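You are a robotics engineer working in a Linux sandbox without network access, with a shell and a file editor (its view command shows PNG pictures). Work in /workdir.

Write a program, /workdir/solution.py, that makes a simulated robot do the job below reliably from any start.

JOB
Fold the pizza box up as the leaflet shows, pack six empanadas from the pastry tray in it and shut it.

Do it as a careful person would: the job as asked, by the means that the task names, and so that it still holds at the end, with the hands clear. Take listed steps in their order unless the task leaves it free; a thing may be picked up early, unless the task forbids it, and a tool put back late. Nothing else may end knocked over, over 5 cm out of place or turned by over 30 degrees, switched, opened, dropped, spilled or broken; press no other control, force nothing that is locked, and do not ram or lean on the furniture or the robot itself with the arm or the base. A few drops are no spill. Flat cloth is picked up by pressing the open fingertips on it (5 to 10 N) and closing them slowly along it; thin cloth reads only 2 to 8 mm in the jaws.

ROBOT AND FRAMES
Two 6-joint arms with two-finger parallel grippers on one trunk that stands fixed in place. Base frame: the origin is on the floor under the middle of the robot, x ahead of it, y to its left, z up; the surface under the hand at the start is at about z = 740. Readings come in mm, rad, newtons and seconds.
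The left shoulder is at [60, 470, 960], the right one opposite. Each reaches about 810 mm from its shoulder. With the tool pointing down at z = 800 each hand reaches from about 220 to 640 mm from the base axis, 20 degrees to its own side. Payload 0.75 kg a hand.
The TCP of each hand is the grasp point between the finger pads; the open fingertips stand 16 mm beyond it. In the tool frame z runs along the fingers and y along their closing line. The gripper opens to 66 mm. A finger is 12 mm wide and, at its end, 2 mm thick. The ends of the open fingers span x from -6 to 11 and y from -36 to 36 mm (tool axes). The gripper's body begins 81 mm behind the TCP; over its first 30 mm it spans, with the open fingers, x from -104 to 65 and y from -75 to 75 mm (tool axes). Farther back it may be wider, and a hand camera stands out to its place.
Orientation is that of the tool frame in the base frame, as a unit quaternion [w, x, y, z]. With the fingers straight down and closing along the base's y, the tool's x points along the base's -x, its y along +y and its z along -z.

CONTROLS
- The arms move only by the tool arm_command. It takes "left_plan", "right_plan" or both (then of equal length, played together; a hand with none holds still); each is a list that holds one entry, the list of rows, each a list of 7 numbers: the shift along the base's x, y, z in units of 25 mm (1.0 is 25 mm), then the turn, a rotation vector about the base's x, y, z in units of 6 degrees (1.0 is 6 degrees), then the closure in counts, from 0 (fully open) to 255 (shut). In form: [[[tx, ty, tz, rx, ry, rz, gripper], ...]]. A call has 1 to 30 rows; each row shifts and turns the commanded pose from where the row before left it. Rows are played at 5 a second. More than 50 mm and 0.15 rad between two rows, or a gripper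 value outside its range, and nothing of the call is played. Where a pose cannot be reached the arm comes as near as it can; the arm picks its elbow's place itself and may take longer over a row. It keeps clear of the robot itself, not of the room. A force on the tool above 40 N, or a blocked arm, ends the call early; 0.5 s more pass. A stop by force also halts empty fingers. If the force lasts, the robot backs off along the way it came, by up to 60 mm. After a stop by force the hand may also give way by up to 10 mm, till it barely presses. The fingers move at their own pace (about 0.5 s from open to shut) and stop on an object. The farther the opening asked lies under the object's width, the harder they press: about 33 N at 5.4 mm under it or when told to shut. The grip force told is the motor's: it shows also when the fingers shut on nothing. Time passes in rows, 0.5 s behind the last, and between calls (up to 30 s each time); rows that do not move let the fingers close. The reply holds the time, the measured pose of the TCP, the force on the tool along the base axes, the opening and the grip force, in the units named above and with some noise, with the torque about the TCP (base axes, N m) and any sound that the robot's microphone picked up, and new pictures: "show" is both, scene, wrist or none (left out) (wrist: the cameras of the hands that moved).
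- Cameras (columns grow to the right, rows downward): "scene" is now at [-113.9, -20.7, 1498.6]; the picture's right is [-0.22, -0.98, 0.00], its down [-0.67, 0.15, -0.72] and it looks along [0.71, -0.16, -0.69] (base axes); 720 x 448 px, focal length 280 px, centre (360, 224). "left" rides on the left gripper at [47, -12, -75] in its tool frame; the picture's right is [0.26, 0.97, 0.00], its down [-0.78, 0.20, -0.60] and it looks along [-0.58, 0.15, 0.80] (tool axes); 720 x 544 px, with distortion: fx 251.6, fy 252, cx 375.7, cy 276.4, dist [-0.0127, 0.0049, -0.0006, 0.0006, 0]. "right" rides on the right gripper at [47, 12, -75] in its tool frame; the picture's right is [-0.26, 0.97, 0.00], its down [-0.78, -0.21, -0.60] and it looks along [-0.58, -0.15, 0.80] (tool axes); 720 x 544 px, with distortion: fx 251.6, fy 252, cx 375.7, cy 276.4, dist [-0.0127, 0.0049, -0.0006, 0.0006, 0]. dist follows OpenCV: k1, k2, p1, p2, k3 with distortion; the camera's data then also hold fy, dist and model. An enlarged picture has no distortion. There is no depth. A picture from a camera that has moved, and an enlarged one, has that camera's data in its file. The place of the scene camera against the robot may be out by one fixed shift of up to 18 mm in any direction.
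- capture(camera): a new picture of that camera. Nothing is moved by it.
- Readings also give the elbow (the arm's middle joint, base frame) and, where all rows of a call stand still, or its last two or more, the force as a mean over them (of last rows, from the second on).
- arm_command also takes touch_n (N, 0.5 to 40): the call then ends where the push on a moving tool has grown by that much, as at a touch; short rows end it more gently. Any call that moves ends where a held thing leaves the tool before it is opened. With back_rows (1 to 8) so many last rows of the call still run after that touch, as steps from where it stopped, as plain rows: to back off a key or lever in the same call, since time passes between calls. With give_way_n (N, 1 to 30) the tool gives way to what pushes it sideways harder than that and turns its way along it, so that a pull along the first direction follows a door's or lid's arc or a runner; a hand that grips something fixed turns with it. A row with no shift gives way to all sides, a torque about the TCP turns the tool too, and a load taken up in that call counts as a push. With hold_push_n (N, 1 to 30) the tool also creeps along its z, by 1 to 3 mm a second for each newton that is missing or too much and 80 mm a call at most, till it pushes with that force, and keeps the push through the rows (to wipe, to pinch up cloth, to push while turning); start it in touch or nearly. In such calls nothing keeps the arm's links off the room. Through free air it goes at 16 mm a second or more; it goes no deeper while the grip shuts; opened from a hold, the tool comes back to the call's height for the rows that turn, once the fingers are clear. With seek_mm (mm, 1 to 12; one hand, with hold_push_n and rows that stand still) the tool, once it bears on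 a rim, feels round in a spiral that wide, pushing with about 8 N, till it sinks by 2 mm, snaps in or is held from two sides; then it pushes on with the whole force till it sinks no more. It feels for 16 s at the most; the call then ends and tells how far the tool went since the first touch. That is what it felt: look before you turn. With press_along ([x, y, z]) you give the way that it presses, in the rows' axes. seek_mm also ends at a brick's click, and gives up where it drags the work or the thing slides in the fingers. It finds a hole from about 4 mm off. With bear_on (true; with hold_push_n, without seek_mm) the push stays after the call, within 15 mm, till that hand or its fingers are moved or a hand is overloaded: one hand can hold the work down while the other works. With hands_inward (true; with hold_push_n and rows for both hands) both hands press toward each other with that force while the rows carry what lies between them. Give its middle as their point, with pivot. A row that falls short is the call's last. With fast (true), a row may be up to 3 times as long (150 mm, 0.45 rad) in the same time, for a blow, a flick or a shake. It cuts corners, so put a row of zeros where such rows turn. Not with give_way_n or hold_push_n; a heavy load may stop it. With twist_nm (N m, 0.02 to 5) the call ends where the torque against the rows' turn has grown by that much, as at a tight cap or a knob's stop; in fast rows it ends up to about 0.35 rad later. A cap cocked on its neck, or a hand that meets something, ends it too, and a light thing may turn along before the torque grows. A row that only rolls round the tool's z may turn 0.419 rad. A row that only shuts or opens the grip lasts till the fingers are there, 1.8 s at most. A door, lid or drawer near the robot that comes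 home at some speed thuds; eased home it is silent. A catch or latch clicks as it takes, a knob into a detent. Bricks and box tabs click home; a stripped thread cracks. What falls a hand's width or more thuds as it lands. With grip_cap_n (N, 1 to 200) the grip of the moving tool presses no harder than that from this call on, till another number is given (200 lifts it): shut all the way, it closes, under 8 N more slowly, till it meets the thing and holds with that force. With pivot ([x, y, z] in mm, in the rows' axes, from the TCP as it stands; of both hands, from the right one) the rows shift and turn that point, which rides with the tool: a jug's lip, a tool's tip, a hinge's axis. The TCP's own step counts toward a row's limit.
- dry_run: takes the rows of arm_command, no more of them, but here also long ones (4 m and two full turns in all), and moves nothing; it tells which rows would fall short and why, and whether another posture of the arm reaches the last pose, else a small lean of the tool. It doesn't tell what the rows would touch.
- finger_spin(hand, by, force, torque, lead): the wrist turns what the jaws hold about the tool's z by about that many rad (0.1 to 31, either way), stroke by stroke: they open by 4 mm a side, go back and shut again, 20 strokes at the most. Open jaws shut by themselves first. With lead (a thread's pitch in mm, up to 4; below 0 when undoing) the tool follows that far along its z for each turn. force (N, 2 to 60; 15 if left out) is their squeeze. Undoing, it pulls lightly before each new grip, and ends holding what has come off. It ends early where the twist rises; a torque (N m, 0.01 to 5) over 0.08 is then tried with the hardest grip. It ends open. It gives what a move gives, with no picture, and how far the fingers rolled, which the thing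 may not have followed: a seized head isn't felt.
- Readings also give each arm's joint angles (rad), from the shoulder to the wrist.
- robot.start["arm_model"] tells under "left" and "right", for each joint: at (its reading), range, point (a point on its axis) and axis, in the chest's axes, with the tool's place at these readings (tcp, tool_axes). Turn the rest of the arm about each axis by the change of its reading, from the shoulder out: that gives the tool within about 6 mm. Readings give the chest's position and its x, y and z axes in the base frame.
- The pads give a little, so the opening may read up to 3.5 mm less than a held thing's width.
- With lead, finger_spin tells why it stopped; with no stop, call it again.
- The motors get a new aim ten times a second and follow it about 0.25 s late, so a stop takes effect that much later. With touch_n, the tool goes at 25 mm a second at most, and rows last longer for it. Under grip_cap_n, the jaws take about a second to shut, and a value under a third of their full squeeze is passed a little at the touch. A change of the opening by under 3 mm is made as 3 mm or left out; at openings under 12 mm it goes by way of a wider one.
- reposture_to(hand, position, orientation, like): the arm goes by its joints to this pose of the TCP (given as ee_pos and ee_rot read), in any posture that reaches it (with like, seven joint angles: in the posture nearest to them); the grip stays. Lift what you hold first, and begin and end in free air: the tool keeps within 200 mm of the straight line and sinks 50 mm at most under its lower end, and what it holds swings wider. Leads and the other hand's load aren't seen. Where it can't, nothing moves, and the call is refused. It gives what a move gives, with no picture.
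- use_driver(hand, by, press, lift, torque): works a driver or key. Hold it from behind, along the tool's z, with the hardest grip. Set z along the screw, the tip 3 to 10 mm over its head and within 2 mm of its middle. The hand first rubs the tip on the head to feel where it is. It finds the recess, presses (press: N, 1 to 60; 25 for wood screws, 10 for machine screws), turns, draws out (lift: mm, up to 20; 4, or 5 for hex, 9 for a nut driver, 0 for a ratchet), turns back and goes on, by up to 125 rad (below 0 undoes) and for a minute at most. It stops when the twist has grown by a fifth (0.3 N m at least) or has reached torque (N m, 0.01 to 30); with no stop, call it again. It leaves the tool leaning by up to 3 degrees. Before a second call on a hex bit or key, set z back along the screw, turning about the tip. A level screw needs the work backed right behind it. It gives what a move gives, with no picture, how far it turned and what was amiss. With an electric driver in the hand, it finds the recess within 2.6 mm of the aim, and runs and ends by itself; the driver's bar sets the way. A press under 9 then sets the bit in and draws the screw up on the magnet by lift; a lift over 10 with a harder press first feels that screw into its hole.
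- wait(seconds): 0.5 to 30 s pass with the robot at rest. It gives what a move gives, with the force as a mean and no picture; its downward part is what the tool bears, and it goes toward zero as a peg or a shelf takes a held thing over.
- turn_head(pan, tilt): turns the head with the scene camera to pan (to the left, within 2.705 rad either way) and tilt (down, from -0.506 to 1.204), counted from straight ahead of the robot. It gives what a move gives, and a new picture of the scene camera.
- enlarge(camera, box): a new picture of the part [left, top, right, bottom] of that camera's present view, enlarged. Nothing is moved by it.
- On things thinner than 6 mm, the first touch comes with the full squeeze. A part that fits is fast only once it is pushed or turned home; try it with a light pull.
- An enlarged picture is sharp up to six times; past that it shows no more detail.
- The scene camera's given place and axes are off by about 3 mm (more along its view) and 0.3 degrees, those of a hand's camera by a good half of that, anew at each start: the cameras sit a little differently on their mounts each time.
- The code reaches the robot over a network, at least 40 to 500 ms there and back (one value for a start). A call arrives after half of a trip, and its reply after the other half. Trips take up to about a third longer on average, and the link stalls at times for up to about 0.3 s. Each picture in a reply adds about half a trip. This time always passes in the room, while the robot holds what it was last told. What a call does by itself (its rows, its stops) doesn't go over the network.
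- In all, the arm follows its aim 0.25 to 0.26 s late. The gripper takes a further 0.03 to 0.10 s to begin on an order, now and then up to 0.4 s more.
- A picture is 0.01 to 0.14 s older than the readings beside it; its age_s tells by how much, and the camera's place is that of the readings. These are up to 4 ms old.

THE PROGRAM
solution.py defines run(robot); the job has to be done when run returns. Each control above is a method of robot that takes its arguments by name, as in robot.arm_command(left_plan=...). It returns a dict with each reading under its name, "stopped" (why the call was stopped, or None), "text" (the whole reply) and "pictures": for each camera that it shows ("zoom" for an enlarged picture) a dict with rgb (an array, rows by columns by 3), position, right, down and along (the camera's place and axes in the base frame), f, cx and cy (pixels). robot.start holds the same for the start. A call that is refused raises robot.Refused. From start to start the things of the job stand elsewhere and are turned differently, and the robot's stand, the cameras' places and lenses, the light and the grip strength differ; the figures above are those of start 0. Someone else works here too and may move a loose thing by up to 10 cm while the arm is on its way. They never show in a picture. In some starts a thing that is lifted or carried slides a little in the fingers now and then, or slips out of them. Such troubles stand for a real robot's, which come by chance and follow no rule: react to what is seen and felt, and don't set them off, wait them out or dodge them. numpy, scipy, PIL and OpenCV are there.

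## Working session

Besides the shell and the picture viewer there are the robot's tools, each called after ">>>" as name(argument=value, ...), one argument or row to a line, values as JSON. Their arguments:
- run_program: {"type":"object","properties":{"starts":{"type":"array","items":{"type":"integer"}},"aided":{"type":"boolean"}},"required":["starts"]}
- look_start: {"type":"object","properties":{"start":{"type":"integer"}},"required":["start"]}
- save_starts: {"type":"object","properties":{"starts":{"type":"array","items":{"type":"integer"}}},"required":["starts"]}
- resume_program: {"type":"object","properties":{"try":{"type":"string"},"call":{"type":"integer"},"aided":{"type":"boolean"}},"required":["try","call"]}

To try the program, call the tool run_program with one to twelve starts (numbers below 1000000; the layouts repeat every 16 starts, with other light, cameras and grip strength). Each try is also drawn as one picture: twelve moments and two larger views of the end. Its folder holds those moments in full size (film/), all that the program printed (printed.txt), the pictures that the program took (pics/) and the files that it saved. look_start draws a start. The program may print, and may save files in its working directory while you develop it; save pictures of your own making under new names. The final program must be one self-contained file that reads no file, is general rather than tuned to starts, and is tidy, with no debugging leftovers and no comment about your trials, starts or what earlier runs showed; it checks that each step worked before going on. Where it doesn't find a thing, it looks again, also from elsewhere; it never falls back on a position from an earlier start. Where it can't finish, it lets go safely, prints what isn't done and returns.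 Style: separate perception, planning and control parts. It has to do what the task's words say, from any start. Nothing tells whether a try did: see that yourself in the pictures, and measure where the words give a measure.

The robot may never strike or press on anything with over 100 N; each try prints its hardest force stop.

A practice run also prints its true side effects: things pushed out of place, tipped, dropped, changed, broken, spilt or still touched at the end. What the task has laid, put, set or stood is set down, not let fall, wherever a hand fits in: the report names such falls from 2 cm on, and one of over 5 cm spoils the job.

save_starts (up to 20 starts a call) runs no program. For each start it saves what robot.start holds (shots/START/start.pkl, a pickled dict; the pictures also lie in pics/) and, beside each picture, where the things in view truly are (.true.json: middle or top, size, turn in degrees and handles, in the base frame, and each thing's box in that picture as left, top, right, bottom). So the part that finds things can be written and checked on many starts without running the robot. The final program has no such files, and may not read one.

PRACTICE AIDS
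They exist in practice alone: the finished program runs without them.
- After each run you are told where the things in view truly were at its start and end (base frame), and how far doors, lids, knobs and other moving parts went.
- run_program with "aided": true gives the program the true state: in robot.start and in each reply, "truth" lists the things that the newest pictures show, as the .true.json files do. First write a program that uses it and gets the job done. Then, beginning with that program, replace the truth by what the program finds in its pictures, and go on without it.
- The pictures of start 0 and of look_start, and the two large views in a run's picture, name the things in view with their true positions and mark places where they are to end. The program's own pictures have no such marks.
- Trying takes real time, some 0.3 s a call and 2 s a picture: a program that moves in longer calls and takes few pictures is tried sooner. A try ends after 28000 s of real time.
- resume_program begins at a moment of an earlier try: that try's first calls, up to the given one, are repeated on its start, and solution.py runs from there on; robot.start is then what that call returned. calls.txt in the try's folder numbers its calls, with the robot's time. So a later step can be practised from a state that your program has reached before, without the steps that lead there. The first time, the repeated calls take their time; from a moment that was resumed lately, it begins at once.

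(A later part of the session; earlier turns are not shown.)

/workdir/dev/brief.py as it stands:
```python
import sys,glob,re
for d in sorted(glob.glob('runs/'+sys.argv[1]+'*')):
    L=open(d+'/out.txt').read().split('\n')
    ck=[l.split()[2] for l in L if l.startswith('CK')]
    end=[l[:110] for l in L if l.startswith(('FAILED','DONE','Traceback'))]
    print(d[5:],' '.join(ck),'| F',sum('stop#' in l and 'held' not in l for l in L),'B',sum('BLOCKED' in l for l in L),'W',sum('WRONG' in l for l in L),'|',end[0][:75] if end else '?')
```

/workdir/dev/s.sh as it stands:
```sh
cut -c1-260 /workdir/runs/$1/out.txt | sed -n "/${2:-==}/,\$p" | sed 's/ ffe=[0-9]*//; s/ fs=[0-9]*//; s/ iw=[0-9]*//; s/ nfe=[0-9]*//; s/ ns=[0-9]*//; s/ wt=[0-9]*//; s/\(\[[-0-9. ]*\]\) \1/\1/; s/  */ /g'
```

>>> run_program(
  starts=[48,49,50,51,52,53,54,57,59,60,61,63],
  aided=true,
)

```text
start 48: the program ran to its end; ended at 88 s after 42 calls; force stops 0; side effects: none; picture: runs/100_start48/film.png
truly, at the start (base frame, mm): pizza box middle [445.0, -273.0, 741.0], turned -159.0 degrees; empanada middle [450.0, 221.0, 758.0], turned -95.0 degrees; pizza box inside top [445.0, -274.0, 743.0], turned -159.0 degrees; empanada middle [360.0, 110.0, 758.0], turned -96.0 degrees; empanada middle [443.0, 105.0, 758.0], turned -90.0 degrees; empanada middle [367.0, 226.0, 758.0], turned -89.0 degrees; empanada middle [526.0, 100.0, 758.0], turned -97.0 degrees; empanada middle [533.0, 216.0, 758.0], turned -91.0 degrees; pizza box inner wall middle [375.0, -95.0, 741.0], turned to 0.0 degrees (shut 90.0, open 0.0); pizza box wall top middle [385.0, -120.0, 741.0], turned to -0.0 degrees (shut 90.0, open 0.0); pizza box front wall middle [395.0, -146.0, 741.0],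 turned to -0.0 degrees (shut 90.0, open 0.0); pastry tray middle [447.0, 163.0, 746.0], turned -93.0 degrees; pizza box right front ear middle [254.0, -200.0, 741.0], turned to 0.0 degrees (shut 90.0, open 0.0); pizza box left front ear middle [535.0, -90.0, 741.0], turned to 0.0 degrees (shut 90.0, open 0.0); pizza box right side middle [304.0, -328.0, 741.0], turned to 0.0 degrees (shut 90.0, open 0.0); pizza box left side middle [586.0, -218.0, 741.0], turned to 0.0 degrees (shut 90.0, open 0.0)
truly, at the end (base frame, mm): pizza box middle [445.0, -273.0, 741.0], turned -159.0 degrees; empanada middle [450.0, 221.0, 758.0], turned -95.0 degrees; pizza box inside top [445.0, -274.0, 743.0], turned -159.0 degrees; empanada middle [360.0, 110.0, 758.0], turned -96.0 degrees; empanada middle [443.0, 105.0, 758.0], turned -90.0 degrees; empanada middle [367.0, 226.0, 758.0], turned -89.0 degrees; empanada middle [526.0, 100.0, 758.0], turned -97.0 degrees; empanada middle [533.0, 216.0, 758.0], turned -91.0 degrees; pizza box right lid wing middle [412.0, -577.0, 741.0], turned to 0.0 degrees (shut 90.0, open 0.0); pizza box right back ear middle [354.0, -454.0, 741.0], turned to 0.0 degrees (shut 90.0, open 0.0); pizza box lid flap middle [589.0, -640.0, 741.0], turned to 0.0 degrees (shut 90.0, open 0.0); pizza box lid middle [542.0, -522.0, 741.0], turned to 0.0 degrees (shut 90.0, open 0.0)
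truly, parts that move: pizza box inner wall turns from 90 (shut) to 0 (open) degrees: 0 at the start, 0 to 0 on the way, 0 at the end; pizza box wall top turns from 90 (shut) to 0 (open) degrees: -0 at the start, -0 to -0 on the way, -0 at the end; pizza box front wall turns from 90 (shut) to 0 (open) degrees: -0 at the start, -0 to -0 on the way, -0 at the end; pizza box right front ear turns from 90 (shut) to 0 (open) degrees: 0 at the start, 0 to 0 on the way, 0 at the end; pizza box left front ear turns from 90 (shut) to 0 (open) degrees: 0 at the start, 0 to 0 on the way, 0 at the end; pizza box right side turns from 90 (shut) to 0 (open) degrees: 0 at the start, 0 to 0 on the way, 0 at the end; pizza box left side turns from 90 (shut) to 0 (open) degrees: 0 at the start, 0 to 0 on the way, 0 at the end; pizza box right lid wing turns from 90 (shut) to 0 (open) degrees: 0 at the start, 0 to 0 on the way, 0 at the end

start 49: the program ran to its end; ended at 2865 s after 1301 calls; force stops 1, the hardest at 49 N; side effects: none; picture: runs/100_start49/film.png
truly, at the start (base frame, mm): pizza box middle [456.0, -303.0, 741.0], turned -180.0 degrees; empanada middle [372.0, 192.0, 758.0], turned 6.0 degrees; pizza box inside top [456.0, -304.0, 743.0], turned -180.0 degrees; empanada middle [377.0, 109.0, 758.0], turned 2.0 degrees; empanada middle [498.0, 33.0, 758.0], turned 1.0 degrees; empanada middle [488.0, 199.0, 758.0], turned 0.0 degrees; empanada middle [493.0, 116.0, 758.0], turned 7.0 degrees; empanada middle [382.0, 26.0, 758.0], turned 8.0 degrees; pizza box front wall middle [455.0, -166.0, 741.0], turned to -0.0 degrees (shut 90.0, open 0.0); pizza box left side middle [607.0, -303.0, 741.0], turned to 0.0 degrees (shut 90.0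, open 0.0); pizza box back wall middle [456.0, -439.0, 741.0], turned to -0.0 degrees (shut 90.0, open 0.0); pizza box wall top middle [455.0, -139.0, 741.0], turned to -0.0 degrees (shut 90.0, open 0.0); pizza box right side middle [304.0, -303.0, 741.0], turned to 0.0 degrees (shut 90.0, open 0.0); pizza box inner wall middle [455.0, -111.0, 741.0], turned to 0.0 degrees (shut 90.0, open 0.0); pizza box left front ear middle [606.0, -165.0, 741.0], turned to 0.0 degrees (shut 90.0, open 0.0); pizza box left back ear middle [607.0, -438.0, 741.0], turned to 0.0 degrees (shut 90.0, open 0.0)
truly, at the end (base frame, mm): pizza box middle [409.0, -201.0, 741.0], turned 177.0 degrees; empanada middle [454.0, -260.0, 757.0], turned 12.0 degrees; pizza box inside top [409.0, -202.0, 743.0], turned 177.0 degrees; empanada middle [351.0, -250.0, 757.0], turned -18.0 degrees; empanada middle [458.0, -207.0, 757.0], turned -1.0 degrees; empanada middle [357.0, -200.0, 757.0], turned -3.0 degrees; empanada middle [462.0, -146.0, 757.0], turned -1.0 degrees; empanada middle [361.0, -141.0, 757.0], turned -1.0 degrees; pizza box lid middle [401.0, -350.0, 870.0], turned to 66.6 degrees (shut 90.0, open 0.0); pizza box right lid wing middle [283.0, -324.0, 872.0], turned to 97.9 degrees (shut 90.0, open 0.0); pizza box lid flap middle [402.0, -328.0, 988.0], turned to 50.9 degrees (shut 90.0, open 0.0)
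truly, parts that move: pizza box front wall turns from 90 (shut) to 0 (open) degrees: -0 at the start, -0.1 to 91.5 on the way, 89.4 at the end; pizza box left side turns from 90 (shut) to 0 (open) degrees: 0 at the start, 0 to 142.4 on the way, 89.6 at the end; pizza box back wall turns from 90 (shut) to 0 (open) degrees: -0 at the start, -3.6 to 55.7 on the way, 43.6 at the end; pizza box wall top turns from 90 (shut) to 0 (open) degrees: -0 at the start, -0 to 110.4 on the way, 83.8 at the end; pizza box right side turns from 90 (shut) to 0 (open) degrees: 0 at the start, 0 to 145.1 on the way, 89.6 at the end; pizza box inner wall turns from 90 (shut) to 0 (open) degrees: 0 at the start, -1.2 to 109.1 on the way, 95.4 at the end; pizza box left front ear turns from 90 (shut) to 0 (open) degrees: 0 at the start, -17.7 to 141.7 on the way, 89.6 at the end; pizza box left back ear turns from 90 (shut) to 0 (open) degrees: 0 at the start, -17.7 to 156 on the way, 156 at the end

start 50: the program ran to its end; ended at 2663 s after 1304 calls; force stops 0; side effects: none; picture: runs/100_start50/film.png
truly, at the start (base frame, mm): pizza box middle [302.0, -255.0, 741.0], turned -176.0 degrees; empanada middle [484.0, 204.0, 758.0], turned 76.0 degrees; pizza box inside top [302.0, -256.0, 743.0], turned -176.0 degrees; empanada middle [298.0, 124.0, 758.0], turned 81.0 degrees; empanada middle [380.0, 107.0, 758.0], turned 77.0 degrees; empanada middle [461.0, 91.0, 758.0], turned 83.0 degrees; empanada middle [321.0, 237.0, 758.0], turned 75.0 degrees; empanada middle [403.0, 221.0, 758.0], turned 82.0 degrees; pizza box wall top middle [290.0, -91.0, 741.0], turned to -0.0 degrees (shut 90.0, open 0.0); pizza box inner wall middle [288.0, -64.0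, 741.0], turned to 0.0 degrees (shut 90.0, open 0.0); pizza box front wall middle [292.0, -119.0, 741.0], turned to -0.0 degrees (shut 90.0, open 0.0); pizza box left front ear middle [442.0, -106.0, 741.0], turned to 0.0 degrees (shut 90.0, open 0.0); pastry tray middle [391.0, 164.0, 746.0], turned 79.0 degrees; pizza box left side middle [452.0, -243.0, 741.0], turned to 0.0 degrees (shut 90.0, open 0.0); pizza box back wall middle [312.0, -391.0, 741.0], turned to -0.0 degrees (shut 90.0, open 0.0); pizza box left back ear middle [462.0, -379.0, 741.0], turned to 0.0 degrees (shut 90.0, open 0.0)
truly, at the end (base frame, mm): pizza box middle [412.0, -213.0, 741.0], turned -176.0 degrees; empanada middle [455.0, -153.0, 757.0], turned 5.0 degrees; empanada middle [352.0, -156.0, 757.0], turned 6.0 degrees
truly, parts that move: pizza box wall top turns from 90 (shut) to 0 (open) degrees: -0 at the start, -0 to 106.2 on the way, 82.9 at the end; pizza box inner wall turns from 90 (shut) to 0 (open) degrees: 0 at the start, -1.1 to 108.9 on the way, 96.4 at the end; pizza box front wall turns from 90 (shut) to 0 (open) degrees: -0 at the start, -0.3 to 91 on the way, 89.5 at the end; pizza box left front ear turns from 90 (shut) to 0 (open) degrees: 0 at the start, -26 to 143.4 on the way, 89.6 at the end; pizza box left side turns from 90 (shut) to 0 (open) degrees: 0 at the start, 0 to 145.4 on the way, 90.7 at the end; pizza box back wall turns from 90 (shut) to 0 (open) degrees: -0 at the start, -0.4 to 91.1 on the way, 87.7 at the end; pizza box left back ear turns from 90 (shut) to 0 (open) degrees: 0 at the start, -26 to 147.4 on the way, 91.9 at the end; pizza box left lid wing turns from 90 (shut) to 0 (open) degrees: 0 at the start, 0 to 170.1 on the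 way, 101.6 at the end

start 51: the program ran to its end; ended at 2575 s after 1265 calls; force stops 3, the hardest at 40 N; side effects: none; picture: runs/100_start51/film.png
truly, at the start (base frame, mm): pizza box middle [447.0, -328.0, 741.0], turned -178.0 degrees; empanada middle [448.0, 58.0, 758.0], turned -75.0 degrees; pizza box inside top [447.0, -330.0, 743.0], turned -178.0 degrees; empanada middle [367.0, 41.0, 758.0], turned -81.0 degrees; empanada middle [529.0, 75.0, 758.0], turned -82.0 degrees; empanada middle [506.0, 189.0, 758.0], turned -76.0 degrees; empanada middle [343.0, 155.0, 758.0], turned -74.0 degrees; empanada middle [424.0, 172.0, 758.0], turned -80.0 degrees; pizza box front wall middle [442.0, -192.0, 741.0], turned to -0.0 degrees (shut 90.0, open 0.0); pizza box wall top middle [440.0, -164.0, 741.0], turned to -0.0 degrees (shut 90.0, open 0.0); pizza box inner wall middle [439.0, -137.0, 741.0], turned to 0.0 degrees (shut 90.0, open 0.0); pizza box right side middle [296.0, -334.0, 741.0], turned to 0.0 degrees (shut 90.0, open 0.0); pizza box right front ear middle [291.0, -197.0, 741.0], turned to 0.0 degrees (shut 90.0, open 0.0); pizza box left side middle [598.0, -322.0, 741.0], turned to 0.0 degrees (shut 90.0, open 0.0); pizza box left front ear middle [592.0, -185.0, 741.0], turned to 0.0 degrees (shut 90.0, open 0.0); pizza box back wall middle [453.0, -464.0, 741.0], turned to -0.0 degrees (shut 90.0, open 0.0)
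truly, at the end (base frame, mm): pizza box middle [417.0, -192.0, 741.0], turned -173.0 degrees; empanada middle [457.0, -127.0, 757.0], turned -173.0 degrees; empanada middle [356.0, -138.0, 757.0], turned -175.0 degrees
truly, parts that move: pizza box front wall turns from 90 (shut) to 0 (open) degrees: -0 at the start, -0.1 to 91.3 on the way, 89.5 at the end; pizza box wall top turns from 90 (shut) to 0 (open) degrees: -0 at the start, -0 to 104.4 on the way, 83.3 at the end; pizza box inner wall turns from 90 (shut) to 0 (open) degrees: 0 at the start, 0 to 108.6 on the way, 95.9 at the end; pizza box right side turns from 90 (shut) to 0 (open) degrees: 0 at the start, 0 to 145.2 on the way, 88.8 at the end; pizza box right front ear turns from 90 (shut) to 0 (open) degrees: 0 at the start, -26.2 to 139.5 on the way, 89.6 at the end; pizza box left side turns from 90 (shut) to 0 (open) degrees: 0 at the start, 0 to 142.5 on the way, 88.8 at the end; pizza box left front ear turns from 90 (shut) to 0 (open) degrees: 0 at the start, -17.9 to 139.1 on the way, 89.6 at the end; pizza box back wall turns from 90 (shut) to 0 (open) degrees: -0 at the start, -3.4 to 90.5 on the way, 89.4 at the end

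start 52: the program ran to its end; ended at 2806 s after 1367 calls; force stops 1, the hardest at 46 N; side effects: none; picture: runs/100_start52/film.png
truly, at the start (base frame, mm): pizza box middle [473.0, -325.0, 741.0], turned -169.0 degrees; empanada middle [582.0, 160.0, 758.0], turned -93.0 degrees; pizza box inside top [473.0, -327.0, 743.0], turned -169.0 degrees; empanada middle [500.0, 168.0, 758.0], turned -97.0 degrees; empanada middle [406.0, 60.0, 758.0], turned -98.0 degrees; empanada middle [489.0, 52.0, 758.0], turned -92.0 degrees; empanada middle [571.0, 44.0, 758.0], turned -99.0 degrees; empanada middle [417.0, 176.0, 758.0], turned -91.0 degrees; pizza box wall top middle [440.0, -164.0, 741.0], turned to -0.0 degrees (shut 90.0, open 0.0); pizza box inner wall middle [435.0, -138.0, 741.0], turned to 0.0 degrees (shut 90.0, open 0.0); pizza box front wall middle [446.0, -192.0, 741.0], turned to -0.0 degrees (shut 90.0, open 0.0); pizza box right front ear middle [298.0, -220.0, 741.0], turned to 0.0 degrees (shut 90.0, open 0.0); pastry tray middle [495.0, 110.0, 746.0], turned -95.0 degrees; pizza box right side middle [324.0, -355.0, 741.0], turned to 0.0 degrees (shut 90.0, open 0.0); pizza box left front ear middle [594.0, -161.0, 741.0], turned to 0.0 degrees (shut 90.0, open 0.0); pizza box left side middle [621.0, -296.0, 741.0], turned to 0.0 degrees (shut 90.0, open 0.0)
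truly, at the end (base frame, mm): pizza box middle [405.0, -214.0, 741.0], turned -178.0 degrees; empanada middle [455.0, -153.0, 757.0], turned -178.0 degrees; empanada middle [353.0, -157.0, 757.0], turned 3.0 degrees
truly, parts that move: pizza box wall top turns from 90 (shut) to 0 (open) degrees: -0 at the start, -0 to 98.9 on the way, 81.3 at the end; pizza box inner wall turns from 90 (shut) to 0 (open) degrees: 0 at the start, -1 to 108.6 on the way, 97.7 at the end; pizza box front wall turns from 90 (shut) to 0 (open) degrees: -0 at the start, -0.1 to 91.8 on the way, 89.5 at the end; pizza box right front ear turns from 90 (shut) to 0 (open) degrees: 0 at the start, -14.9 to 141.7 on the way, 89.6 at the end; pizza box right side turns from 90 (shut) to 0 (open) degrees: 0 at the start, -0.1 to 141.6 on the way, 88.7 at the end; pizza box left front ear turns from 90 (shut) to 0 (open) degrees: 0 at the start, -19 to 143.6 on the way, 89.6 at the end; pizza box left side turns from 90 (shut) to 0 (open) degrees: 0 at the start, 0 to 144.1 on the way, 88.9 at the end; pizza box right lid wing turns from 90 (shut) to 0 (open) degrees: 0 at the start, 0 to 159.5 on the way, 95.4 at the end

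start 53: the program ran to its end; ended at 2552 s after 1098 calls; force stops 0; side effects: none; picture: runs/100_start53/film.png
truly, at the start (base frame, mm): pizza box middle [397.0, -354.0, 741.0], turned 180.0 degrees; empanada middle [448.0, -16.0, 758.0], turned -89.0 degrees; pizza box inside top [397.0, -356.0, 743.0], turned 180.0 degrees; empanada middle [531.0, -18.0, 758.0], turned -96.0 degrees; empanada middle [368.0, 102.0, 758.0], turned -88.0 degrees; empanada middle [365.0, -13.0, 758.0], turned -95.0 degrees; empanada middle [534.0, 98.0, 758.0], turned -90.0 degrees; empanada middle [451.0, 100.0, 758.0], turned -94.0 degrees; pastry tray middle [450.0, 42.0, 746.0], turned -92.0 degrees; pizza box front wall middle [397.0, -218.0, 741.0], turned to -0.0 degrees (shut 90.0, open 0.0); pizza box wall top middle [397.0, -190.0, 741.0], turned to -0.0 degrees (shut 90.0, open 0.0); pizza box inner wall middle [397.0, -163.0, 741.0], turned to 0.0 degrees (shut 90.0, open 0.0); pizza box right front ear middle [246.0, -216.0, 741.0], turned to 0.0 degrees (shut 90.0, open 0.0); pizza box right side middle [245.0, -354.0, 741.0], turned to 0.0 degrees (shut 90.0, open 0.0); pizza box left front ear middle [548.0, -217.0, 741.0], turned to 0.0 degrees (shut 90.0, open 0.0); pizza box left side middle [548.0, -355.0, 741.0], turned to 0.0 degrees (shut 90.0, open 0.0)
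truly, at the end (base frame, mm): pizza box middle [406.0, -221.0, 741.0], turned 178.0 degrees; empanada middle [456.0, -162.0, 757.0], turned 178.0 degrees; empanada middle [351.0, -159.0, 757.0], turned 177.0 degrees
truly, parts that move: pizza box front wall turns from 90 (shut) to 0 (open) degrees: -0 at the start, -0.1 to 90.5 on the way, 89.4 at the end; pizza box wall top turns from 90 (shut) to 0 (open) degrees: -0 at the start, -0 to 109.1 on the way, 83.9 at the end; pizza box inner wall turns from 90 (shut) to 0 (open) degrees: 0 at the start, -1 to 109 on the way, 95.3 at the end; pizza box right front ear turns from 90 (shut) to 0 (open) degrees: 0 at the start, -26.4 to 137.5 on the way, 89.6 at the end; pizza box right side turns from 90 (shut) to 0 (open) degrees: 0 at the start, 0 to 145.6 on the way, 89.5 at the end; pizza box left front ear turns from 90 (shut) to 0 (open) degrees: 0 at the start, -20.4 to 140 on the way, 89.6 at the end; pizza box left side turns from 90 (shut) to 0 (open) degrees: 0 at the start, 0 to 143.2 on the way, 89.5 at the end; pizza box lid flap turns from 90 (shut) to 0 (open) degrees: 0 at the start, 0 to 108.6 on the way, 85.6 at the end

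start 54: the program ran to its end; ended at 2294 s after 1149 calls; force stops 1, the hardest at 40 N; side effects: none; picture: runs/100_start54/film.png
truly, at the start (base frame, mm): pizza box middle [403.0, -372.0, 741.0], turned -178.0 degrees; empanada middle [327.0, -11.0, 758.0], turned -92.0 degrees; pizza box inside top [403.0, -374.0, 743.0], turned -178.0 degrees; empanada middle [421.0, 96.0, 758.0], turned -93.0 degrees; empanada middle [256.0, 112.0, 758.0], turned -91.0 degrees; empanada middle [410.0, -19.0, 758.0], turned -99.0 degrees; empanada middle [338.0, 104.0, 758.0], turned -97.0 degrees; empanada middle [245.0, -3.0, 758.0], turned -98.0 degrees; pizza box front wall middle [398.0, -236.0, 741.0], turned to -0.0 degrees (shut 90.0, open 0.0); pizza box wall top middle [397.0, -208.0, 741.0], turned to -0.0 degrees (shut 90.0, open 0.0); pastry tray middle [333.0, 46.0, 746.0], turned -95.0 degrees; pizza box inner wall middle [396.0, -181.0, 741.0], turned to 0.0 degrees (shut 90.0, open 0.0); pizza box left front ear middle [549.0, -230.0, 741.0], turned to 0.0 degrees (shut 90.0, open 0.0); pizza box left side middle [554.0, -367.0, 741.0], turned to 0.0 degrees (shut 90.0, open 0.0); pizza box right front ear middle [247.0, -240.0, 741.0], turned to 0.0 degrees (shut 90.0, open 0.0); pizza box right side middle [251.0, -378.0, 741.0], turned to 0.0 degrees (shut 90.0, open 0.0)
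truly, at the end (base frame, mm): pizza box middle [416.0, -220.0, 741.0], turned -180.0 degrees; empanada middle [462.0, -162.0, 757.0], turned -179.0 degrees; empanada middle [359.0, -163.0, 757.0], turned 179.0 degrees
truly, parts that move: pizza box front wall turns from 90 (shut) to 0 (open) degrees: -0 at the start, -0.1 to 92.1 on the way, 89.5 at the end; pizza box wall top turns from 90 (shut) to 0 (open) degrees: -0 at the start, -0 to 103.9 on the way, 82 at the end; pizza box inner wall turns from 90 (shut) to 0 (open) degrees: 0 at the start, -0.1 to 109 on the way, 97.1 at the end; pizza box left front ear turns from 90 (shut) to 0 (open) degrees: 0 at the start, -15 to 142.3 on the way, 89.6 at the end; pizza box left side turns from 90 (shut) to 0 (open) degrees: 0 at the start, 0 to 141.7 on the way, 88.9 at the end; pizza box right front ear turns from 90 (shut) to 0 (open) degrees: 0 at the start, -23.1 to 140 on the way, 89.6 at the end; pizza box right side turns from 90 (shut) to 0 (open) degrees: 0 at the start, 0 to 144.3 on the way, 88.8 at the end; pizza box right lid wing turns from 90 (shut) to 0 (open) degrees: 0 at the start, 0 to 163.6 on the way, 97.6 at the end

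start 57: the program ran to its end; ended at 1131 s after 507 calls; force stops 0; side effects: none; picture: runs/100_start57/film.png
truly, at the start (base frame, mm): pizza box middle [373.0, -314.0, 741.0], turned 172.0 degrees; empanada middle [408.0, 30.0, 758.0], turned -97.0 degrees; pizza box inside top [373.0, -315.0, 743.0], turned 172.0 degrees; empanada middle [414.0, 146.0, 758.0], turned -91.0 degrees; empanada middle [248.0, 155.0, 758.0], turned -89.0 degrees; empanada middle [325.0, 34.0, 758.0], turned -90.0 degrees; empanada middle [331.0, 150.0, 758.0], turned -95.0 degrees; empanada middle [242.0, 39.0, 758.0], turned -96.0 degrees; pastry tray middle [328.0, 92.0, 746.0], turned -93.0 degrees; pizza box front wall middle [392.0, -179.0, 741.0], turned to -0.0 degrees (shut 90.0, open 0.0); pizza box wall top middle [396.0, -151.0, 741.0], turned to -0.0 degrees (shut 90.0, open 0.0); pizza box inner wall middle [400.0, -124.0, 741.0], turned to 0.0 degrees (shut 90.0, open 0.0); pizza box left side middle [523.0, -335.0, 741.0], turned to 0.0 degrees (shut 90.0, open 0.0); pizza box left front ear middle [542.0, -198.0, 741.0], turned to 0.0 degrees (shut 90.0, open 0.0); pizza box right side middle [224.0, -293.0, 741.0], turned to 0.0 degrees (shut 90.0, open 0.0); pizza box right front ear middle [243.0, -157.0, 741.0], turned to 0.0 degrees (shut 90.0, open 0.0)
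truly, at the end (base frame, mm): pizza box middle [367.0, -221.0, 741.0], turned 160.0 degrees; empanada middle [408.0, 30.0, 758.0], turned -97.0 degrees; pizza box inside top [366.0, -223.0, 743.0], turned 160.0 degrees; empanada middle [414.0, 146.0, 758.0], turned -91.0 degrees; empanada middle [248.0, 155.0, 758.0], turned -89.0 degrees; empanada middle [325.0, 34.0, 758.0], turned -90.0 degrees; empanada middle [331.0, 150.0, 758.0], turned -95.0 degrees; empanada middle [242.0, 39.0, 758.0], turned -96.0 degrees; pizza box lid flap middle [232.0, -591.0, 742.0], turned to 0.0 degrees (shut 90.0, open 0.0); pizza box left lid wing middle [407.0, -524.0, 742.0], turned to 0.7 degrees (shut 90.0, open 0.0); pizza box lid middle [276.0, -472.0, 741.0], turned to -0.0 degrees (shut 90.0, open 0.0); pizza box right lid wing middle [141.0, -427.0, 742.0], turned to 0.2 degrees (shut 90.0, open 0.0); pizza box left back ear middle [425.0, -361.0, 769.0], turned to 81.9 degrees (shut 90.0, open 0.0); pizza box back wall middle [320.0, -349.0, 742.0], turned to 0.0 degrees (shut 90.0, open 0.0)
truly, parts that move: pizza box front wall turns from 90 (shut) to 0 (open) degrees: -0 at the start, -0.1 to 89 on the way, 51.2 at the end; pizza box wall top turns from 90 (shut) to 0 (open) degrees: -0 at the start, -0 to 110 on the way, 65.4 at the end; pizza box inner wall turns from 90 (shut) to 0 (open) degrees: 0 at the start, -1 to 34.4 on the way, 16.5 at the end; pizza box left side turns from 90 (shut) to 0 (open) degrees: 0 at the start, 0 to 139.5 on the way, 83.4 at the end; pizza box left front ear turns from 90 (shut) to 0 (open) degrees: 0 at the start, -10.3 to 142.6 on the way, 83.9 at the end; pizza box right side turns from 90 (shut) to 0 (open) degrees: 0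 at the start, 0 to 145.2 on the way, 86.1 at the end; pizza box right front ear turns from 90 (shut) to 0 (open) degrees: 0 at the start, -25.7 to 143.3 on the way, 84.3 at the end; pizza box lid flap turns from 90 (shut) to 0 (open) degrees: 0 at the start, 0 to 0 on the way, 0 at the end

start 59: the program ran to its end; ended at 3376 s after 1670 calls; force stops 0; side effects: none; picture: runs/100_start59/film.png
truly, at the start (base frame, mm): pizza box middle [485.0, -329.0, 741.0], turned 177.0 degrees; empanada middle [588.0, 171.0, 758.0], turned -89.0 degrees; pizza box inside top [484.0, -331.0, 743.0], turned 177.0 degrees; empanada middle [422.0, 175.0, 758.0], turned -87.0 degrees; empanada middle [505.0, 173.0, 758.0], turned -93.0 degrees; empanada middle [502.0, 57.0, 758.0], turned -88.0 degrees; empanada middle [419.0, 59.0, 758.0], turned -94.0 degrees; empanada middle [585.0, 56.0, 758.0], turned -95.0 degrees; pastry tray middle [504.0, 115.0, 746.0], turned -91.0 degrees; pizza box right front ear middle [342.0, -183.0, 741.0], turned to 0.0 degrees (shut 90.0, open 0.0); pizza box right side middle [334.0, -321.0, 741.0], turned to 0.0 degrees (shut 90.0, open 0.0); pizza box front wall middle [493.0, -193.0, 741.0], turned to -0.0 degrees (shut 90.0, open 0.0); pizza box wall top middle [494.0, -166.0, 741.0], turned to -0.0 degrees (shut 90.0, open 0.0); pizza box inner wall middle [496.0, -138.0, 741.0], turned to 0.0 degrees (shut 90.0, open 0.0); pizza box right back ear middle [326.0, -456.0, 741.0], turned to 0.0 degrees (shut 90.0, open 0.0); pizza box back wall middle [477.0, -466.0, 741.0], turned to -0.0 degrees (shut 90.0, open 0.0)
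truly, at the end (base frame, mm): pizza box middle [413.0, -211.0, 741.0], turned -180.0 degrees; empanada middle [465.0, -275.0, 757.0], turned 1.0 degrees; pizza box inside top [413.0, -213.0, 743.0], turned -180.0 degrees; empanada middle [361.0, -273.0, 757.0], turned 0.0 degrees; empanada middle [465.0, -219.0, 757.0], turned -1.0 degrees; empanada middle [361.0, -221.0, 757.0], turned -3.0 degrees; empanada middle [465.0, -157.0, 757.0], turned 0.0 degrees; empanada middle [358.0, -159.0, 757.0], turned -1.0 degrees; pizza box wall top middle [412.0, -103.0, 791.0], turned to 82.7 degrees (shut 90.0, open 0.0); pizza box inner wall middle [412.0, -107.0, 767.0], turned to 96.4 degrees (shut 90.0, open 0.0); pizza box front wall middle [412.0, -99.0, 766.0], turned to 89.5 degrees (shut 90.0, open 0.0); pizza box right side middle [286.0, -212.0, 766.0], turned to 89.5 degrees (shut 90.0, open 0.0); pizza box right back ear middle [314.0, -324.0, 766.0], turned to 81.9 degrees (shut 90.0, open 0.0); pizza box left side middle [540.0, -210.0, 766.0], turned to 88.9 degrees (shut 90.0, open 0.0); pizza box back wall middle [414.0, -347.0, 743.0], turned to 4.4 degrees (shut 90.0, open 0.0); pizza box left back ear middle [514.0, -324.0, 766.0], turned to 78.0 degrees (shut 90.0, open 0.0)
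truly, parts that move: pizza box right front ear turns from 90 (shut) to 0 (open) degrees: 0 at the start, -24.1 to 140.4 on the way, 89.6 at the end; pizza box right side turns from 90 (shut) to 0 (open) degrees: 0 at the start, 0 to 144.7 on the way, 89.5 at the end; pizza box front wall turns from 90 (shut) to 0 (open) degrees: -0 at the start, -0.1 to 92.2 on the way, 89.5 at the end; pizza box wall top turns from 90 (shut) to 0 (open) degrees: -0 at the start, -0 to 108 on the way, 82.7 at the end; pizza box inner wall turns from 90 (shut) to 0 (open) degrees: 0 at the start, -1.1 to 107.8 on the way, 96.4 at the end; pizza box right back ear turns from 90 (shut) to 0 (open) degrees: 0 at the start, -24 to 140.2 on the way, 81.9 at the end; pizza box back wall turns from 90 (shut) to 0 (open) degrees: -0 at the start, -3.3 to 4.4 on the way, 4.4 at the end; pizza box right lid wing turns from 90 (shut) to 0 (open) degrees: 0 at the start, 0 to 162.1 on the way, 96.9 at the end

start 60: the program ran to its end; ended at 2300 s after 1122 calls; force stops 1, the hardest at 40 N; side effects: none; picture: runs/100_start60/film.png
truly, at the start (base frame, mm): pizza box middle [320.0, -305.0, 741.0], turned -171.0 degrees; empanada middle [403.0, 53.0, 758.0], turned -94.0 degrees; pizza box inside top [320.0, -307.0, 743.0], turned -171.0 degrees; empanada middle [320.0, 170.0, 758.0], turned -92.0 degrees; empanada middle [237.0, 54.0, 758.0], turned -93.0 degrees; empanada middle [320.0, 54.0, 758.0], turned -87.0 degrees; empanada middle [237.0, 170.0, 758.0], turned -86.0 degrees; empanada middle [403.0, 169.0, 758.0], turned -88.0 degrees; pizza box left front ear middle [446.0, -145.0, 741.0], turned to 0.0 degrees (shut 90.0, open 0.0); pizza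 box front wall middle [298.0, -171.0, 741.0], turned to -0.0 degrees (shut 90.0, open 0.0); pastry tray middle [321.0, 112.0, 746.0], turned -90.0 degrees; pizza box wall top middle [293.0, -143.0, 741.0], turned to -0.0 degrees (shut 90.0, open 0.0); pizza box inner wall middle [289.0, -116.0, 741.0], turned to 0.0 degrees (shut 90.0, open 0.0); pizza box left side middle [469.0, -281.0, 741.0], turned to 0.0 degrees (shut 90.0, open 0.0); pizza box right side middle [171.0, -330.0, 741.0], turned to 0.0 degrees (shut 90.0, open 0.0); pizza box leaflet middle [701.0, -227.0, 873.0], turned -96.0 degrees
truly, at the end (base frame, mm): pizza box middle [424.0, -185.0, 741.0], turned 179.0 degrees; empanada middle [474.0, -127.0, 757.0], turned -179.0 degrees; empanada middle [373.0, -124.0, 757.0], turned -177.0 degrees
truly, parts that move: pizza box left front ear turns from 90 (shut) to 0 (open) degrees: 0 at the start, -15 to 137.5 on the way, 89.6 at the end; pizza box front wall turns from 90 (shut) to 0 (open) degrees: -0 at the start, -0.1 to 91.5 on the way, 89.5 at the end; pizza box wall top turns from 90 (shut) to 0 (open) degrees: -0 at the start, -0 to 98.3 on the way, 82 at the end; pizza box inner wall turns from 90 (shut) to 0 (open) degrees: 0 at the start, 0 to 109.4 on the way, 97 at the end; pizza box left side turns from 90 (shut) to 0 (open) degrees: 0 at the start, 0 to 141.7 on the way, 88.8 at the end; pizza box right side turns from 90 (shut) to 0 (open) degrees: 0 at the start, 0 to 144.6 on the way, 88.8 at the end; pizza box lid turns from 90 (shut) to 0 (open) degrees: 0 at the start, -0.1 to 92.5 on the way, 92.5 at the end; pizza box lid flap turns from 90 (shut) to 0 (open) degrees: 0 at the start, 0 to 106.3 on the way, 87.7 at the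 end

start 61: the program ran to its end; ended at 2485 s after 1272 calls; force stops 1, the hardest at 40 N; side effects: none; picture: runs/100_start61/film.png
truly, at the start (base frame, mm): pizza box middle [311.0, -311.0, 741.0], turned -176.0 degrees; empanada middle [258.0, 29.0, 758.0], turned -90.0 degrees; pizza box inside top [311.0, -313.0, 743.0], turned -176.0 degrees; empanada middle [423.0, 37.0, 758.0], turned -91.0 degrees; empanada middle [341.0, 33.0, 758.0], turned -84.0 degrees; empanada middle [335.0, 149.0, 758.0], turned -89.0 degrees; empanada middle [418.0, 153.0, 758.0], turned -85.0 degrees; empanada middle [252.0, 145.0, 758.0], turned -83.0 degrees; pastry tray middle [338.0, 91.0, 746.0], turned -87.0 degrees; pizza box front wall middle [302.0, -175.0, 741.0], turned to -0.0 degrees (shut 90.0, open 0.0); pizza box wall top middle [300.0, -148.0, 741.0], turned to -0.0 degrees (shut 90.0, open 0.0); pizza box inner wall middle [298.0, -120.0, 741.0], turned to 0.0 degrees (shut 90.0, open 0.0); pizza box left front ear middle [452.0, -164.0, 741.0], turned to 0.0 degrees (shut 90.0, open 0.0); pizza box right front ear middle [151.0, -185.0, 741.0], turned to 0.0 degrees (shut 90.0, open 0.0); pizza box left side middle [462.0, -301.0, 741.0], turned to 0.0 degrees (shut 90.0, open 0.0); pizza box right side middle [160.0, -322.0, 741.0], turned to 0.0 degrees (shut 90.0, open 0.0)
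truly, at the end (base frame, mm): pizza box middle [424.0, -205.0, 741.0], turned -175.0 degrees; empanada middle [466.0, -140.0, 757.0], turned -175.0 degrees; empanada middle [364.0, -148.0, 757.0], turned -175.0 degrees
truly, parts that move: pizza box front wall turns from 90 (shut) to 0 (open) degrees: -0 at the start, -0.1 to 91.4 on the way, 89.5 at the end; pizza box wall top turns from 90 (shut) to 0 (open) degrees: -0 at the start, -0 to 112.7 on the way, 82.8 at the end; pizza box inner wall turns from 90 (shut) to 0 (open) degrees: 0 at the start, -1 to 109 on the way, 96.4 at the end; pizza box left front ear turns from 90 (shut) to 0 (open) degrees: 0 at the start, -24 to 141.3 on the way, 89.6 at the end; pizza box right front ear turns from 90 (shut) to 0 (open) degrees: 0 at the start, -25.4 to 137.5 on the way, 89.6 at the end; pizza box left side turns from 90 (shut) to 0 (open) degrees: 0 at the start, 0 to 144.7 on the way, 89.9 at the end; pizza box right side turns from 90 (shut) to 0 (open) degrees: 0 at the start, 0 to 145.2 on the way, 88.8 at the end; pizza box left lid wing turns from 90 (shut) to 0 (open) degrees: 0 at the start, 0 to 163.3 on the way, 97.7 at the end

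start 63: the program ran to its end; ended at 2831 s after 1220 calls; force stops 0; side effects: none; picture: runs/100_start63/film.png
truly, at the start (base frame, mm): pizza box middle [368.0, -260.0, 741.0], turned 168.0 degrees; empanada middle [444.0, 197.0, 758.0], turned -95.0 degrees; pizza box inside top [368.0, -261.0, 743.0], turned 168.0 degrees; empanada middle [347.0, 92.0, 758.0], turned -94.0 degrees; empanada middle [361.0, 207.0, 758.0], turned -99.0 degrees; empanada middle [279.0, 218.0, 758.0], turned -93.0 degrees; empanada middle [429.0, 82.0, 758.0], turned -101.0 degrees; empanada middle [264.0, 103.0, 758.0], turned -100.0 degrees; pizza box front wall middle [397.0, -126.0, 741.0], turned to -0.0 degrees (shut 90.0, open 0.0); pizza box right front ear middle [249.0, -93.0, 741.0], turned to 0.0 degrees (shut 90.0, open 0.0); pizza box wall top middle [402.0, -99.0, 741.0], turned to -0.0 degrees (shut 90.0, open 0.0); pizza box right side middle [220.0, -228.0, 741.0], turned to 0.0 degrees (shut 90.0, open 0.0); pizza box inner wall middle [408.0, -72.0, 741.0], turned to 0.0 degrees (shut 90.0, open 0.0); pastry tray middle [354.0, 150.0, 746.0], turned -97.0 degrees; pizza box left front ear middle [544.0, -157.0, 741.0], turned to 0.0 degrees (shut 90.0, open 0.0); pizza box right back ear middle [192.0, -361.0, 741.0], turned to 0.0 degrees (shut 90.0, open 0.0)
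truly, at the end (base frame, mm): pizza box middle [403.0, -199.0, 741.0], turned 178.0 degrees; empanada middle [452.0, -144.0, 757.0], turned 179.0 degrees; empanada middle [348.0, -139.0, 757.0], turned 178.0 degrees
truly, parts that move: pizza box front wall turns from 90 (shut) to 0 (open) degrees: -0 at the start, -0.1 to 91.5 on the way, 89.4 at the end; pizza box right front ear turns from 90 (shut) to 0 (open) degrees: 0 at the start, -25.9 to 142.3 on the way, 89.6 at the end; pizza box wall top turns from 90 (shut) to 0 (open) degrees: -0 at the start, -0 to 108.4 on the way, 84 at the end; pizza box right side turns from 90 (shut) to 0 (open) degrees: 0 at the start, 0 to 145.4 on the way, 89.5 at the end; pizza box inner wall turns from 90 (shut) to 0 (open) degrees: 0 at the start, -1.1 to 108.5 on the way, 95.2 at the end; pizza box left front ear turns from 90 (shut) to 0 (open) degrees: 0 at the start, -29.2 to 139.7 on the way, 89.6 at the end; pizza box right back ear turns from 90 (shut) to 0 (open) degrees: 0 at the start, -26 to 139.9 on the way, 89.4 at the end; pizza box left lid wing turns from 90 (shut) to 0 (open) degrees: 0 at the start, 0 to 159 on the way, 95 at the end
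```

```bash
cd /workdir; python3 dev/brief.py 100
```

```text
100_start48  | F 0 B 0 W 0 | FAILED Failure('the tray with the empanadas cannot be made out') ['survey:1
100_start49 38 149 297 425 538 652 767 1242 1299 | F 1 B 6 W 7 | DONE ([(49, -57, 17, 15, 0), (-55, -52, 17, -14, 0), (50, -3, 17, 2, 0), (-
100_start50 39 204 265 415 528 626 774 1250 1302 | F 0 B 0 W 13 | DONE ([(51, -58, 17, 1, 0), (-47, -57, 17, 0, 0), (51, -7, 17, 3, 0), (-56,
100_start51 39 164 284 392 574 686 794 1212 1263 | F 3 B 5 W 14 | DONE ([(47, -62, 17, -1, 0), (-59, -68, 17, 1, 0), (46, -3, 17, 2, 0), (-60
100_start52 38 280 367 486 609 719 833 1312 1365 | F 1 B 0 W 12 | DONE ([(53, -59, 17, 0, 0), (-49, -64, 17, 0, 0), (50, 0, 17, 3, 0), (-50, 
100_start53 37 155 236 349 465 567 670 1043 1096 | F 0 B 0 W 3 | DONE ([(47, -57, 17, 0, 0), (-52, -56, 17, 0, 0), (54, 4, 17, 0, 0), (-57, 
100_start54 39 185 324 442 551 656 765 1094 1147 | F 1 B 5 W 13 | DONE ([(-57, -58, 17, -1, 0), (49, -64, 17, 0, 0), (46, -5, 17, -2, 0), (-4
100_start57 39 192 273 424 | F 1 B 1 W 0 | FAILED Failure('the box cannot be made out') ['fold_front:1788', 'insist:21
100_start59 39 188 289 408 520 620 718 | F 0 B 1 W 4 | FAILED Failure('not all six empanadas are in the box') ['pack:1951', 'insis
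100_start60 39 178 258 355 469 571 680 1069 1120 | F 1 B 0 W 10 | DONE ([(50, -64, 17, 2, 0), (-55, -68, 17, 0, 0), (49, -4, 17, -3, 0), (-54
100_start61 39 200 281 398 513 614 717 1219 1270 | F 1 B 0 W 8 | DONE ([(48, -57, 17, -4, 0), (-54, -55, 17, 1, 0), (53, -1, 17, 1, 0), (-54
100_start63 39 198 259 387 496 599 709 1166 1218 | F 0 B 0 W 2 | DONE ([(49, -58, 17, 1, 0), (-51, -64, 17, 2, 0), (54, -6, 17, 10, 0), (-56
```

```bash
cd /workdir; bash dev/s.sh 100_start49 '^CK7' | cut -c1-170; for s in 50 51 52 53 54 60 61 63; do echo "-- $s"; bash dev/s.sh 100_start$s '^== shut' | grep -E "over|look|tucked|stop" | cut -c1-130; done; cat src/40_things.py
```

```text
CK7 call 1242 t 2629 real 3511 fbe=81 fw=95 f=50 fw=90 l=19 nbe=80 nw=98 [ 409.4 -202.9 -2.3]
== shutting the lid
 over bw=48 fbe=81 fw=103 f=51 fw=90 l=109 nbe=163 nw=104 [ 408.3 -202.3 -2.8]
 look#1263 413,-201,-3 e[5. 1.7 0.1] s0.45 w0.64 [-0. -1.6 0.4] bw=49/48 l=109/110 f=50/51 
 look#1272 413,-198,-3 e[5. 4.2 0.1] s0.54 bw=22/39 l=67/65 WRONG
 over bw=54 fbe=156 fw=95 f=51 fw=90 l=104 nbe=152 nw=100 [ 409. -200.7 -3.1]
 look#1289 413,-200,-3 e[4. 0.6 0.2] s0.40 w0.64 [-1.1 -1.3 -0.7] bw=58/54 l=100/104 f=55/51 
 look#1298 414,-194,-3 e[ 5.1 7.3 -0. ] s0.46 bw=93/44 l=86/67 WRONG
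CK8 call 1299 t 2864 real 3907 bw=44 fbe=156 fw=100 f=51 fw=89 l=67 nbe=104 nw=98 [ 408.7 -200.9 -3.2]
DONE ([(49, -57, 17, 15, 0), (-55, -52, 17, -14, 0), (50, -3, 17, 2, 0), (-52, -2, 17, 0, 0), (50, 58, 17, 2, 0), (-51, 57, 17, 2, 0)], [])
END real 3908 cpu 161
-- 50
 over bw=91 fbe=105 fw=102 f=50 fw=90 l=69 nbe=105 nw=96 [ 405. -211.3 3.6]
 look#1271 407,-211,4 e[1.8 0.2 0.5] s0.40 w0.43 [-3.1 -1.3 2.6] bw=85/91 l=76/69 f=33/50 WRONG
 tucked bw=88 fbe=92 fw=102 f=86 fw=90 l=94 nbe=92 nw=96 [ 411.3 -205.7 3.8]
 look#1301 414,-215,4 e[ 2. -2.7 0.1] s0.50 bw=88/88 l=92/94 
-- 51
 over bw=90 fbe=90 fw=96 f=52 fw=90 l=70 nbe=90 nw=99 [ 409. -190. 6.2]
 look#1233 410,-195,6 e[ 0.5 -5.2 -0.1] s0.53 w0.74 [-1.5 0.2 1.2] bw=89/90 l=71/70 f=50/52 
 tucked bw=90 fbe=90 fw=96 f=88 fw=90 l=92 nbe=90 nw=99 [ 416. -185. 6.7]
 look#1262 418,-199,7 e[ 1.4 -6.6 0. ] s0.52 bw=89/89 l=90/92 
-- 52
 over bw=90 fbe=91 fw=96 f=53 fw=90 l=66 nbe=91 nw=96 [ 402.3 -210.7 0.8]
 look#1333 409,-205,1 e[6.6 6.1 0.6] s0.47 w0.47 [-1.1 -0.4 0.1] bw=89/90 l=67/66 f=54/53 
 tucked bw=88 fbe=91 fw=96 f=86 fw=90 l=94 nbe=91 nw=96 [ 405.3 -207.3 1.8]
 look#1363 412,-210,2 e[ 6.8 3.9 -0. ] s0.43 bw=88/88 l=91/94 
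 look#1364 412,-209,2 e[6.5 4.6 0.1] s0.47 bw=87/88 l=92/94 
-- 53
 over bw=90 fbe=89 fw=97 f=50 fw=90 l=67 nbe=89 nw=96 [ 402. -217.3 -2.6]
 look#1065 410,-210,-3 e[7.6 7.3 0.1] s0.50 w0.52 [-1. -0.9 -0.4] bw=90/90 l=68/67 f=50/50 
 tucked bw=88 fbe=90 fw=97 f=86 fw=90 l=94 nbe=90 nw=96 [ 406.7 -213.7 -2.3]
 look#1095 414,-215,-2 e[8. 6.5 0.3] s0.51 bw=88/88 l=92/94 
-- 54
 over bw=90 fbe=89 fw=94 f=50 fw=90 l=67 nbe=89 nw=98 [ 413. -217.7 -0.5]
 look#1116 417,-218,-0 e[3.6 0.2 0.1] s0.44 w0.47 [-0.3 0.1 -3.3] bw=89/90 l=69/67 f=42/50 WRONG
 tucked bw=88 fbe=89 fw=94 f=86 fw=90 l=94 nbe=90 nw=98 [ 416. -214. 0.5]
 look#1146 420,-222,0 e[ 4.2 -1.6 -0.1] s0.50 bw=88/88 l=91/94 
-- 60
 over bw=91 fbe=92 fw=99 f=49 fw=90 l=68 nbe=92 nw=97 [ 416. -184.3 -1.5]
 look#1090 412,-187,-2 e[-3.7 -2.6 -0.1] s0.56 w0.52 [-0.4 -1.7 0.9] bw=89/90 l=69/68 f=48/49 
 tucked bw=90 fbe=90 fw=99 f=88 fw=90 l=92 nbe=90 nw=97 [ 424.7 -178.3 -0.8]
 look#1119 421,-189,-0 e[-3.3 -3.6 0.4] s0.58 bw=87/89 l=92/92 
-- 61
 over bw=91 fbe=99 fw=98 f=49 fw=90 l=66 nbe=99 nw=98 [ 416. -205.3 3.6]
 look#1240 410,-207,4 e[-6.4 -1.6 0. ] s0.43 w0.51 [-0.7 0.6 0.4] bw=86/91 l=75/66 f=37/49 WRONG
 tucked bw=88 fbe=92 fw=98 f=86 fw=90 l=94 nbe=89 nw=98 [ 423.7 -199. 4.9]
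 look#1269 419,-208,5 e[-5.5 -3.4 -0.2] s0.48 bw=88/88 l=91/94 
-- 63
 over bw=90 fbe=89 fw=95 f=45 fw=90 l=68 nbe=89 nw=95 [ 397. -197.7 -3.1]
 look#1187 406,-197,-3 e[9.2 0.8 0.1] s0.52 w0.60 [-2.5 -2.5 3.2] bw=88/90 l=70/68 f=44/45 
 tucked bw=88 fbe=90 fw=95 f=86 fw=90 l=94 nbe=89 nw=95 [ 403. -192.3 -2.1]
 look#1217 413,-201,-2 e[ 9.8 -1.5 -0.3] s0.54 bw=88/88 l=91/94 
Empanada = namedtuple("Empanada", "centre yaw floor", defaults=(TABLE + 4,))


def patches(mask, grid, trim):
    """Outlines (x, y) of the patches of a mask over a table grid, less parts thinner than trim."""
    pitch = grid[0, 1, 0] - grid[0, 0, 0]
    disc = cv2.getStructuringElement(cv2.MORPH_ELLIPSE, (int(trim / pitch) | 1,) * 2)
    mask = cv2.morphologyEx(mask.astype(np.uint8), cv2.MORPH_OPEN, disc)
    outlines, links = cv2.findContours(mask, cv2.RETR_CCOMP, cv2.CHAIN_APPROX_NONE)
    return [(grid[0, 0, :2] + pitch * outline[:, 0]).astype(np.float32)
            for i, outline in enumerate(outlines) if links[0, i, 3] < 0]


def core_chroma(view, place):
    """What a view shows where the middle part of an empanada would be at this place."""
    spots = np.array(list(itertools.product(np.linspace(-30, 30, 13), np.linspace(-12, 12, 7), [12])))
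    return view.sample(view.chroma,
                       view.project(np.r_[place.centre, place.floor] + spots @ rz(place.yaw).T))


def colour_depth(view, place):
    return np.percentile(core_chroma(view, place), 25)


def find_empanadas(view, centre, half):
    """Empanadas in a square of the table, whether they lie on the tray, on card or on wood."""
    grid = table_grid(centre, half, 1.5, TABLE + 14)
    pixels = view.project(grid)
    chroma = view.sample(view.chroma, pixels)
    lit = view.sample(view.bright, pixels) > 0.25
    found = []
    for limit in (WARM, -0.45, -0.6, -0.7, -0.8):
        mask = binary_fill_holes((chroma < limit) & lit) if limit < WARM else (chroma < limit) & lit
        for outline in patches(mask, grid, 13):
            hull = cv2.convexHull(outline)
            m = cv2.moments(hull)
            if not 1700 < m["m00"] < 6000 or cv2.contourArea(outline) < 0.8 * m["m00"]:
                continue
            yaw = np.degrees(np.arctan2(2 * m["mu11"], m["mu20"] - m["mu02"])) / 2
            axes = rz(yaw)[:2, :2]
            low, high = (outline @ axes).min(axis=0), (outline @ axes).max(axis=0)
            length, width = high - low
            middle = axes @ (low + high) / 2
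            deep = np.percentile(view.sample(view.chroma, view.project(
                np.c_[0.75 * outline + 0.25 * middle, np.full(len(outline), TABLE + 14)])), 25)
            if (72 < length < 118 and 26 < width < min(68, length / 1.4) and deep < -0.62
                    and all(norm(middle - other.centre) > 30 for other in found)):
                found.append(Empanada(middle, float(yaw)))
    return found


def beside_box(box, view, grid):
    """The cells of a table grid that the box does not hide from the view."""
    mask, pitch = np.ones(grid.shape[:2], np.uint8), grid[0, 1, 0] - grid[0, 0, 0]
    for outline in box.outlines():
        cells = ((view.onto(outline, grid[0, 0, 2]) - grid[0, 0])[:, :2] / pitch).astype(np.int32)
        cv2.polylines(cv2.fillPoly(mask, [cells], 0), [cells], True, 0, 5)
    return mask > 0


def find_tray(view, box):
    """Outline (x, y) of the dark, oblong patch with the most empanadas on it, or None."""
    grid = table_grid((480, 100), 450, 3.0, TABLE + 8)
    pixels = view.project(grid)
    dark = (view.sample(view.bright, pixels, 1) < 0.55) & (view.sample(view.chroma, pixels) > WARM)
    dark &= (grid[..., 0] > PLATE_SHADOW) & beside_box(box, view, grid)
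    empanadas = find_empanadas(view, (480, 100), 450)
    best = (0, None)
    for outline in patches(dark, grid, 4):
        corners = cv2.boxPoints(cv2.minAreaRect(outline))
        count = sum(cv2.pointPolygonTest(corners, tuple(e.centre), False) > 0 for e in empanadas)
        if 30000 < cv2.contourArea(corners) < 85000 and count > best[0]:
            best = (count, corners)
    return best[1]


def find_room(view, box):
    """How far from the robot the table is free of white things such as the leaflet's stand."""
    grid = table_grid((700, -280), 330, 3.0, TABLE)
    pixels = view.project(grid)
    white = (view.sample(view.bright, pixels) > 0.6) & (view.sample(view.chroma, pixels) > WARM)
    white &= beside_box(box, view, grid)
    return min([outline[:, 0].min() for outline in patches(white, grid, 15)
                if cv2.contourArea(outline) > 2500], default=np.inf)


def in_box(box, empanada):
    return (abs(box.local(np.r_[empanada.centre, TABLE])[:2]) < [SIDE_X, WALL_Y]).all()


def find_boxed(view, box):
    return [e._replace(floor=TABLE + CARD) for e in find_empanadas(view, box.origin[:2], 180)
            if in_box(box, e)]


def find_loose(view, box, tray):
    """The empanadas on the tray, then any that lie beside it or on the way to the box."""
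    on_tray, beside = [], []
    wood = np.median(view.chroma[view.chroma < WARM].tolist() or [WARM])
    for empanada in find_empanadas(view, tray.mean(axis=0), 450):
        outside = -cv2.pointPolygonTest(tray, tuple(empanada.centre), True)
        near = outside < 130 or norm(empanada.centre - box.origin[:2]) < 260
        if outside < 10:
            on_tray.append(empanada)
        elif near and not in_box(box, empanada) and colour_depth(view, empanada) < wood - 0.32:
            beside.append(empanada._replace(floor=TABLE))
    return on_tray + sorted(beside, key=lambda e: norm(e.centre - box.origin[:2]))


def covered(view, place):
    """Share of the middle of a place in the box in which the view shows pastry and not card."""
    return np.mean(core_chroma(view, place) < WARM)
```

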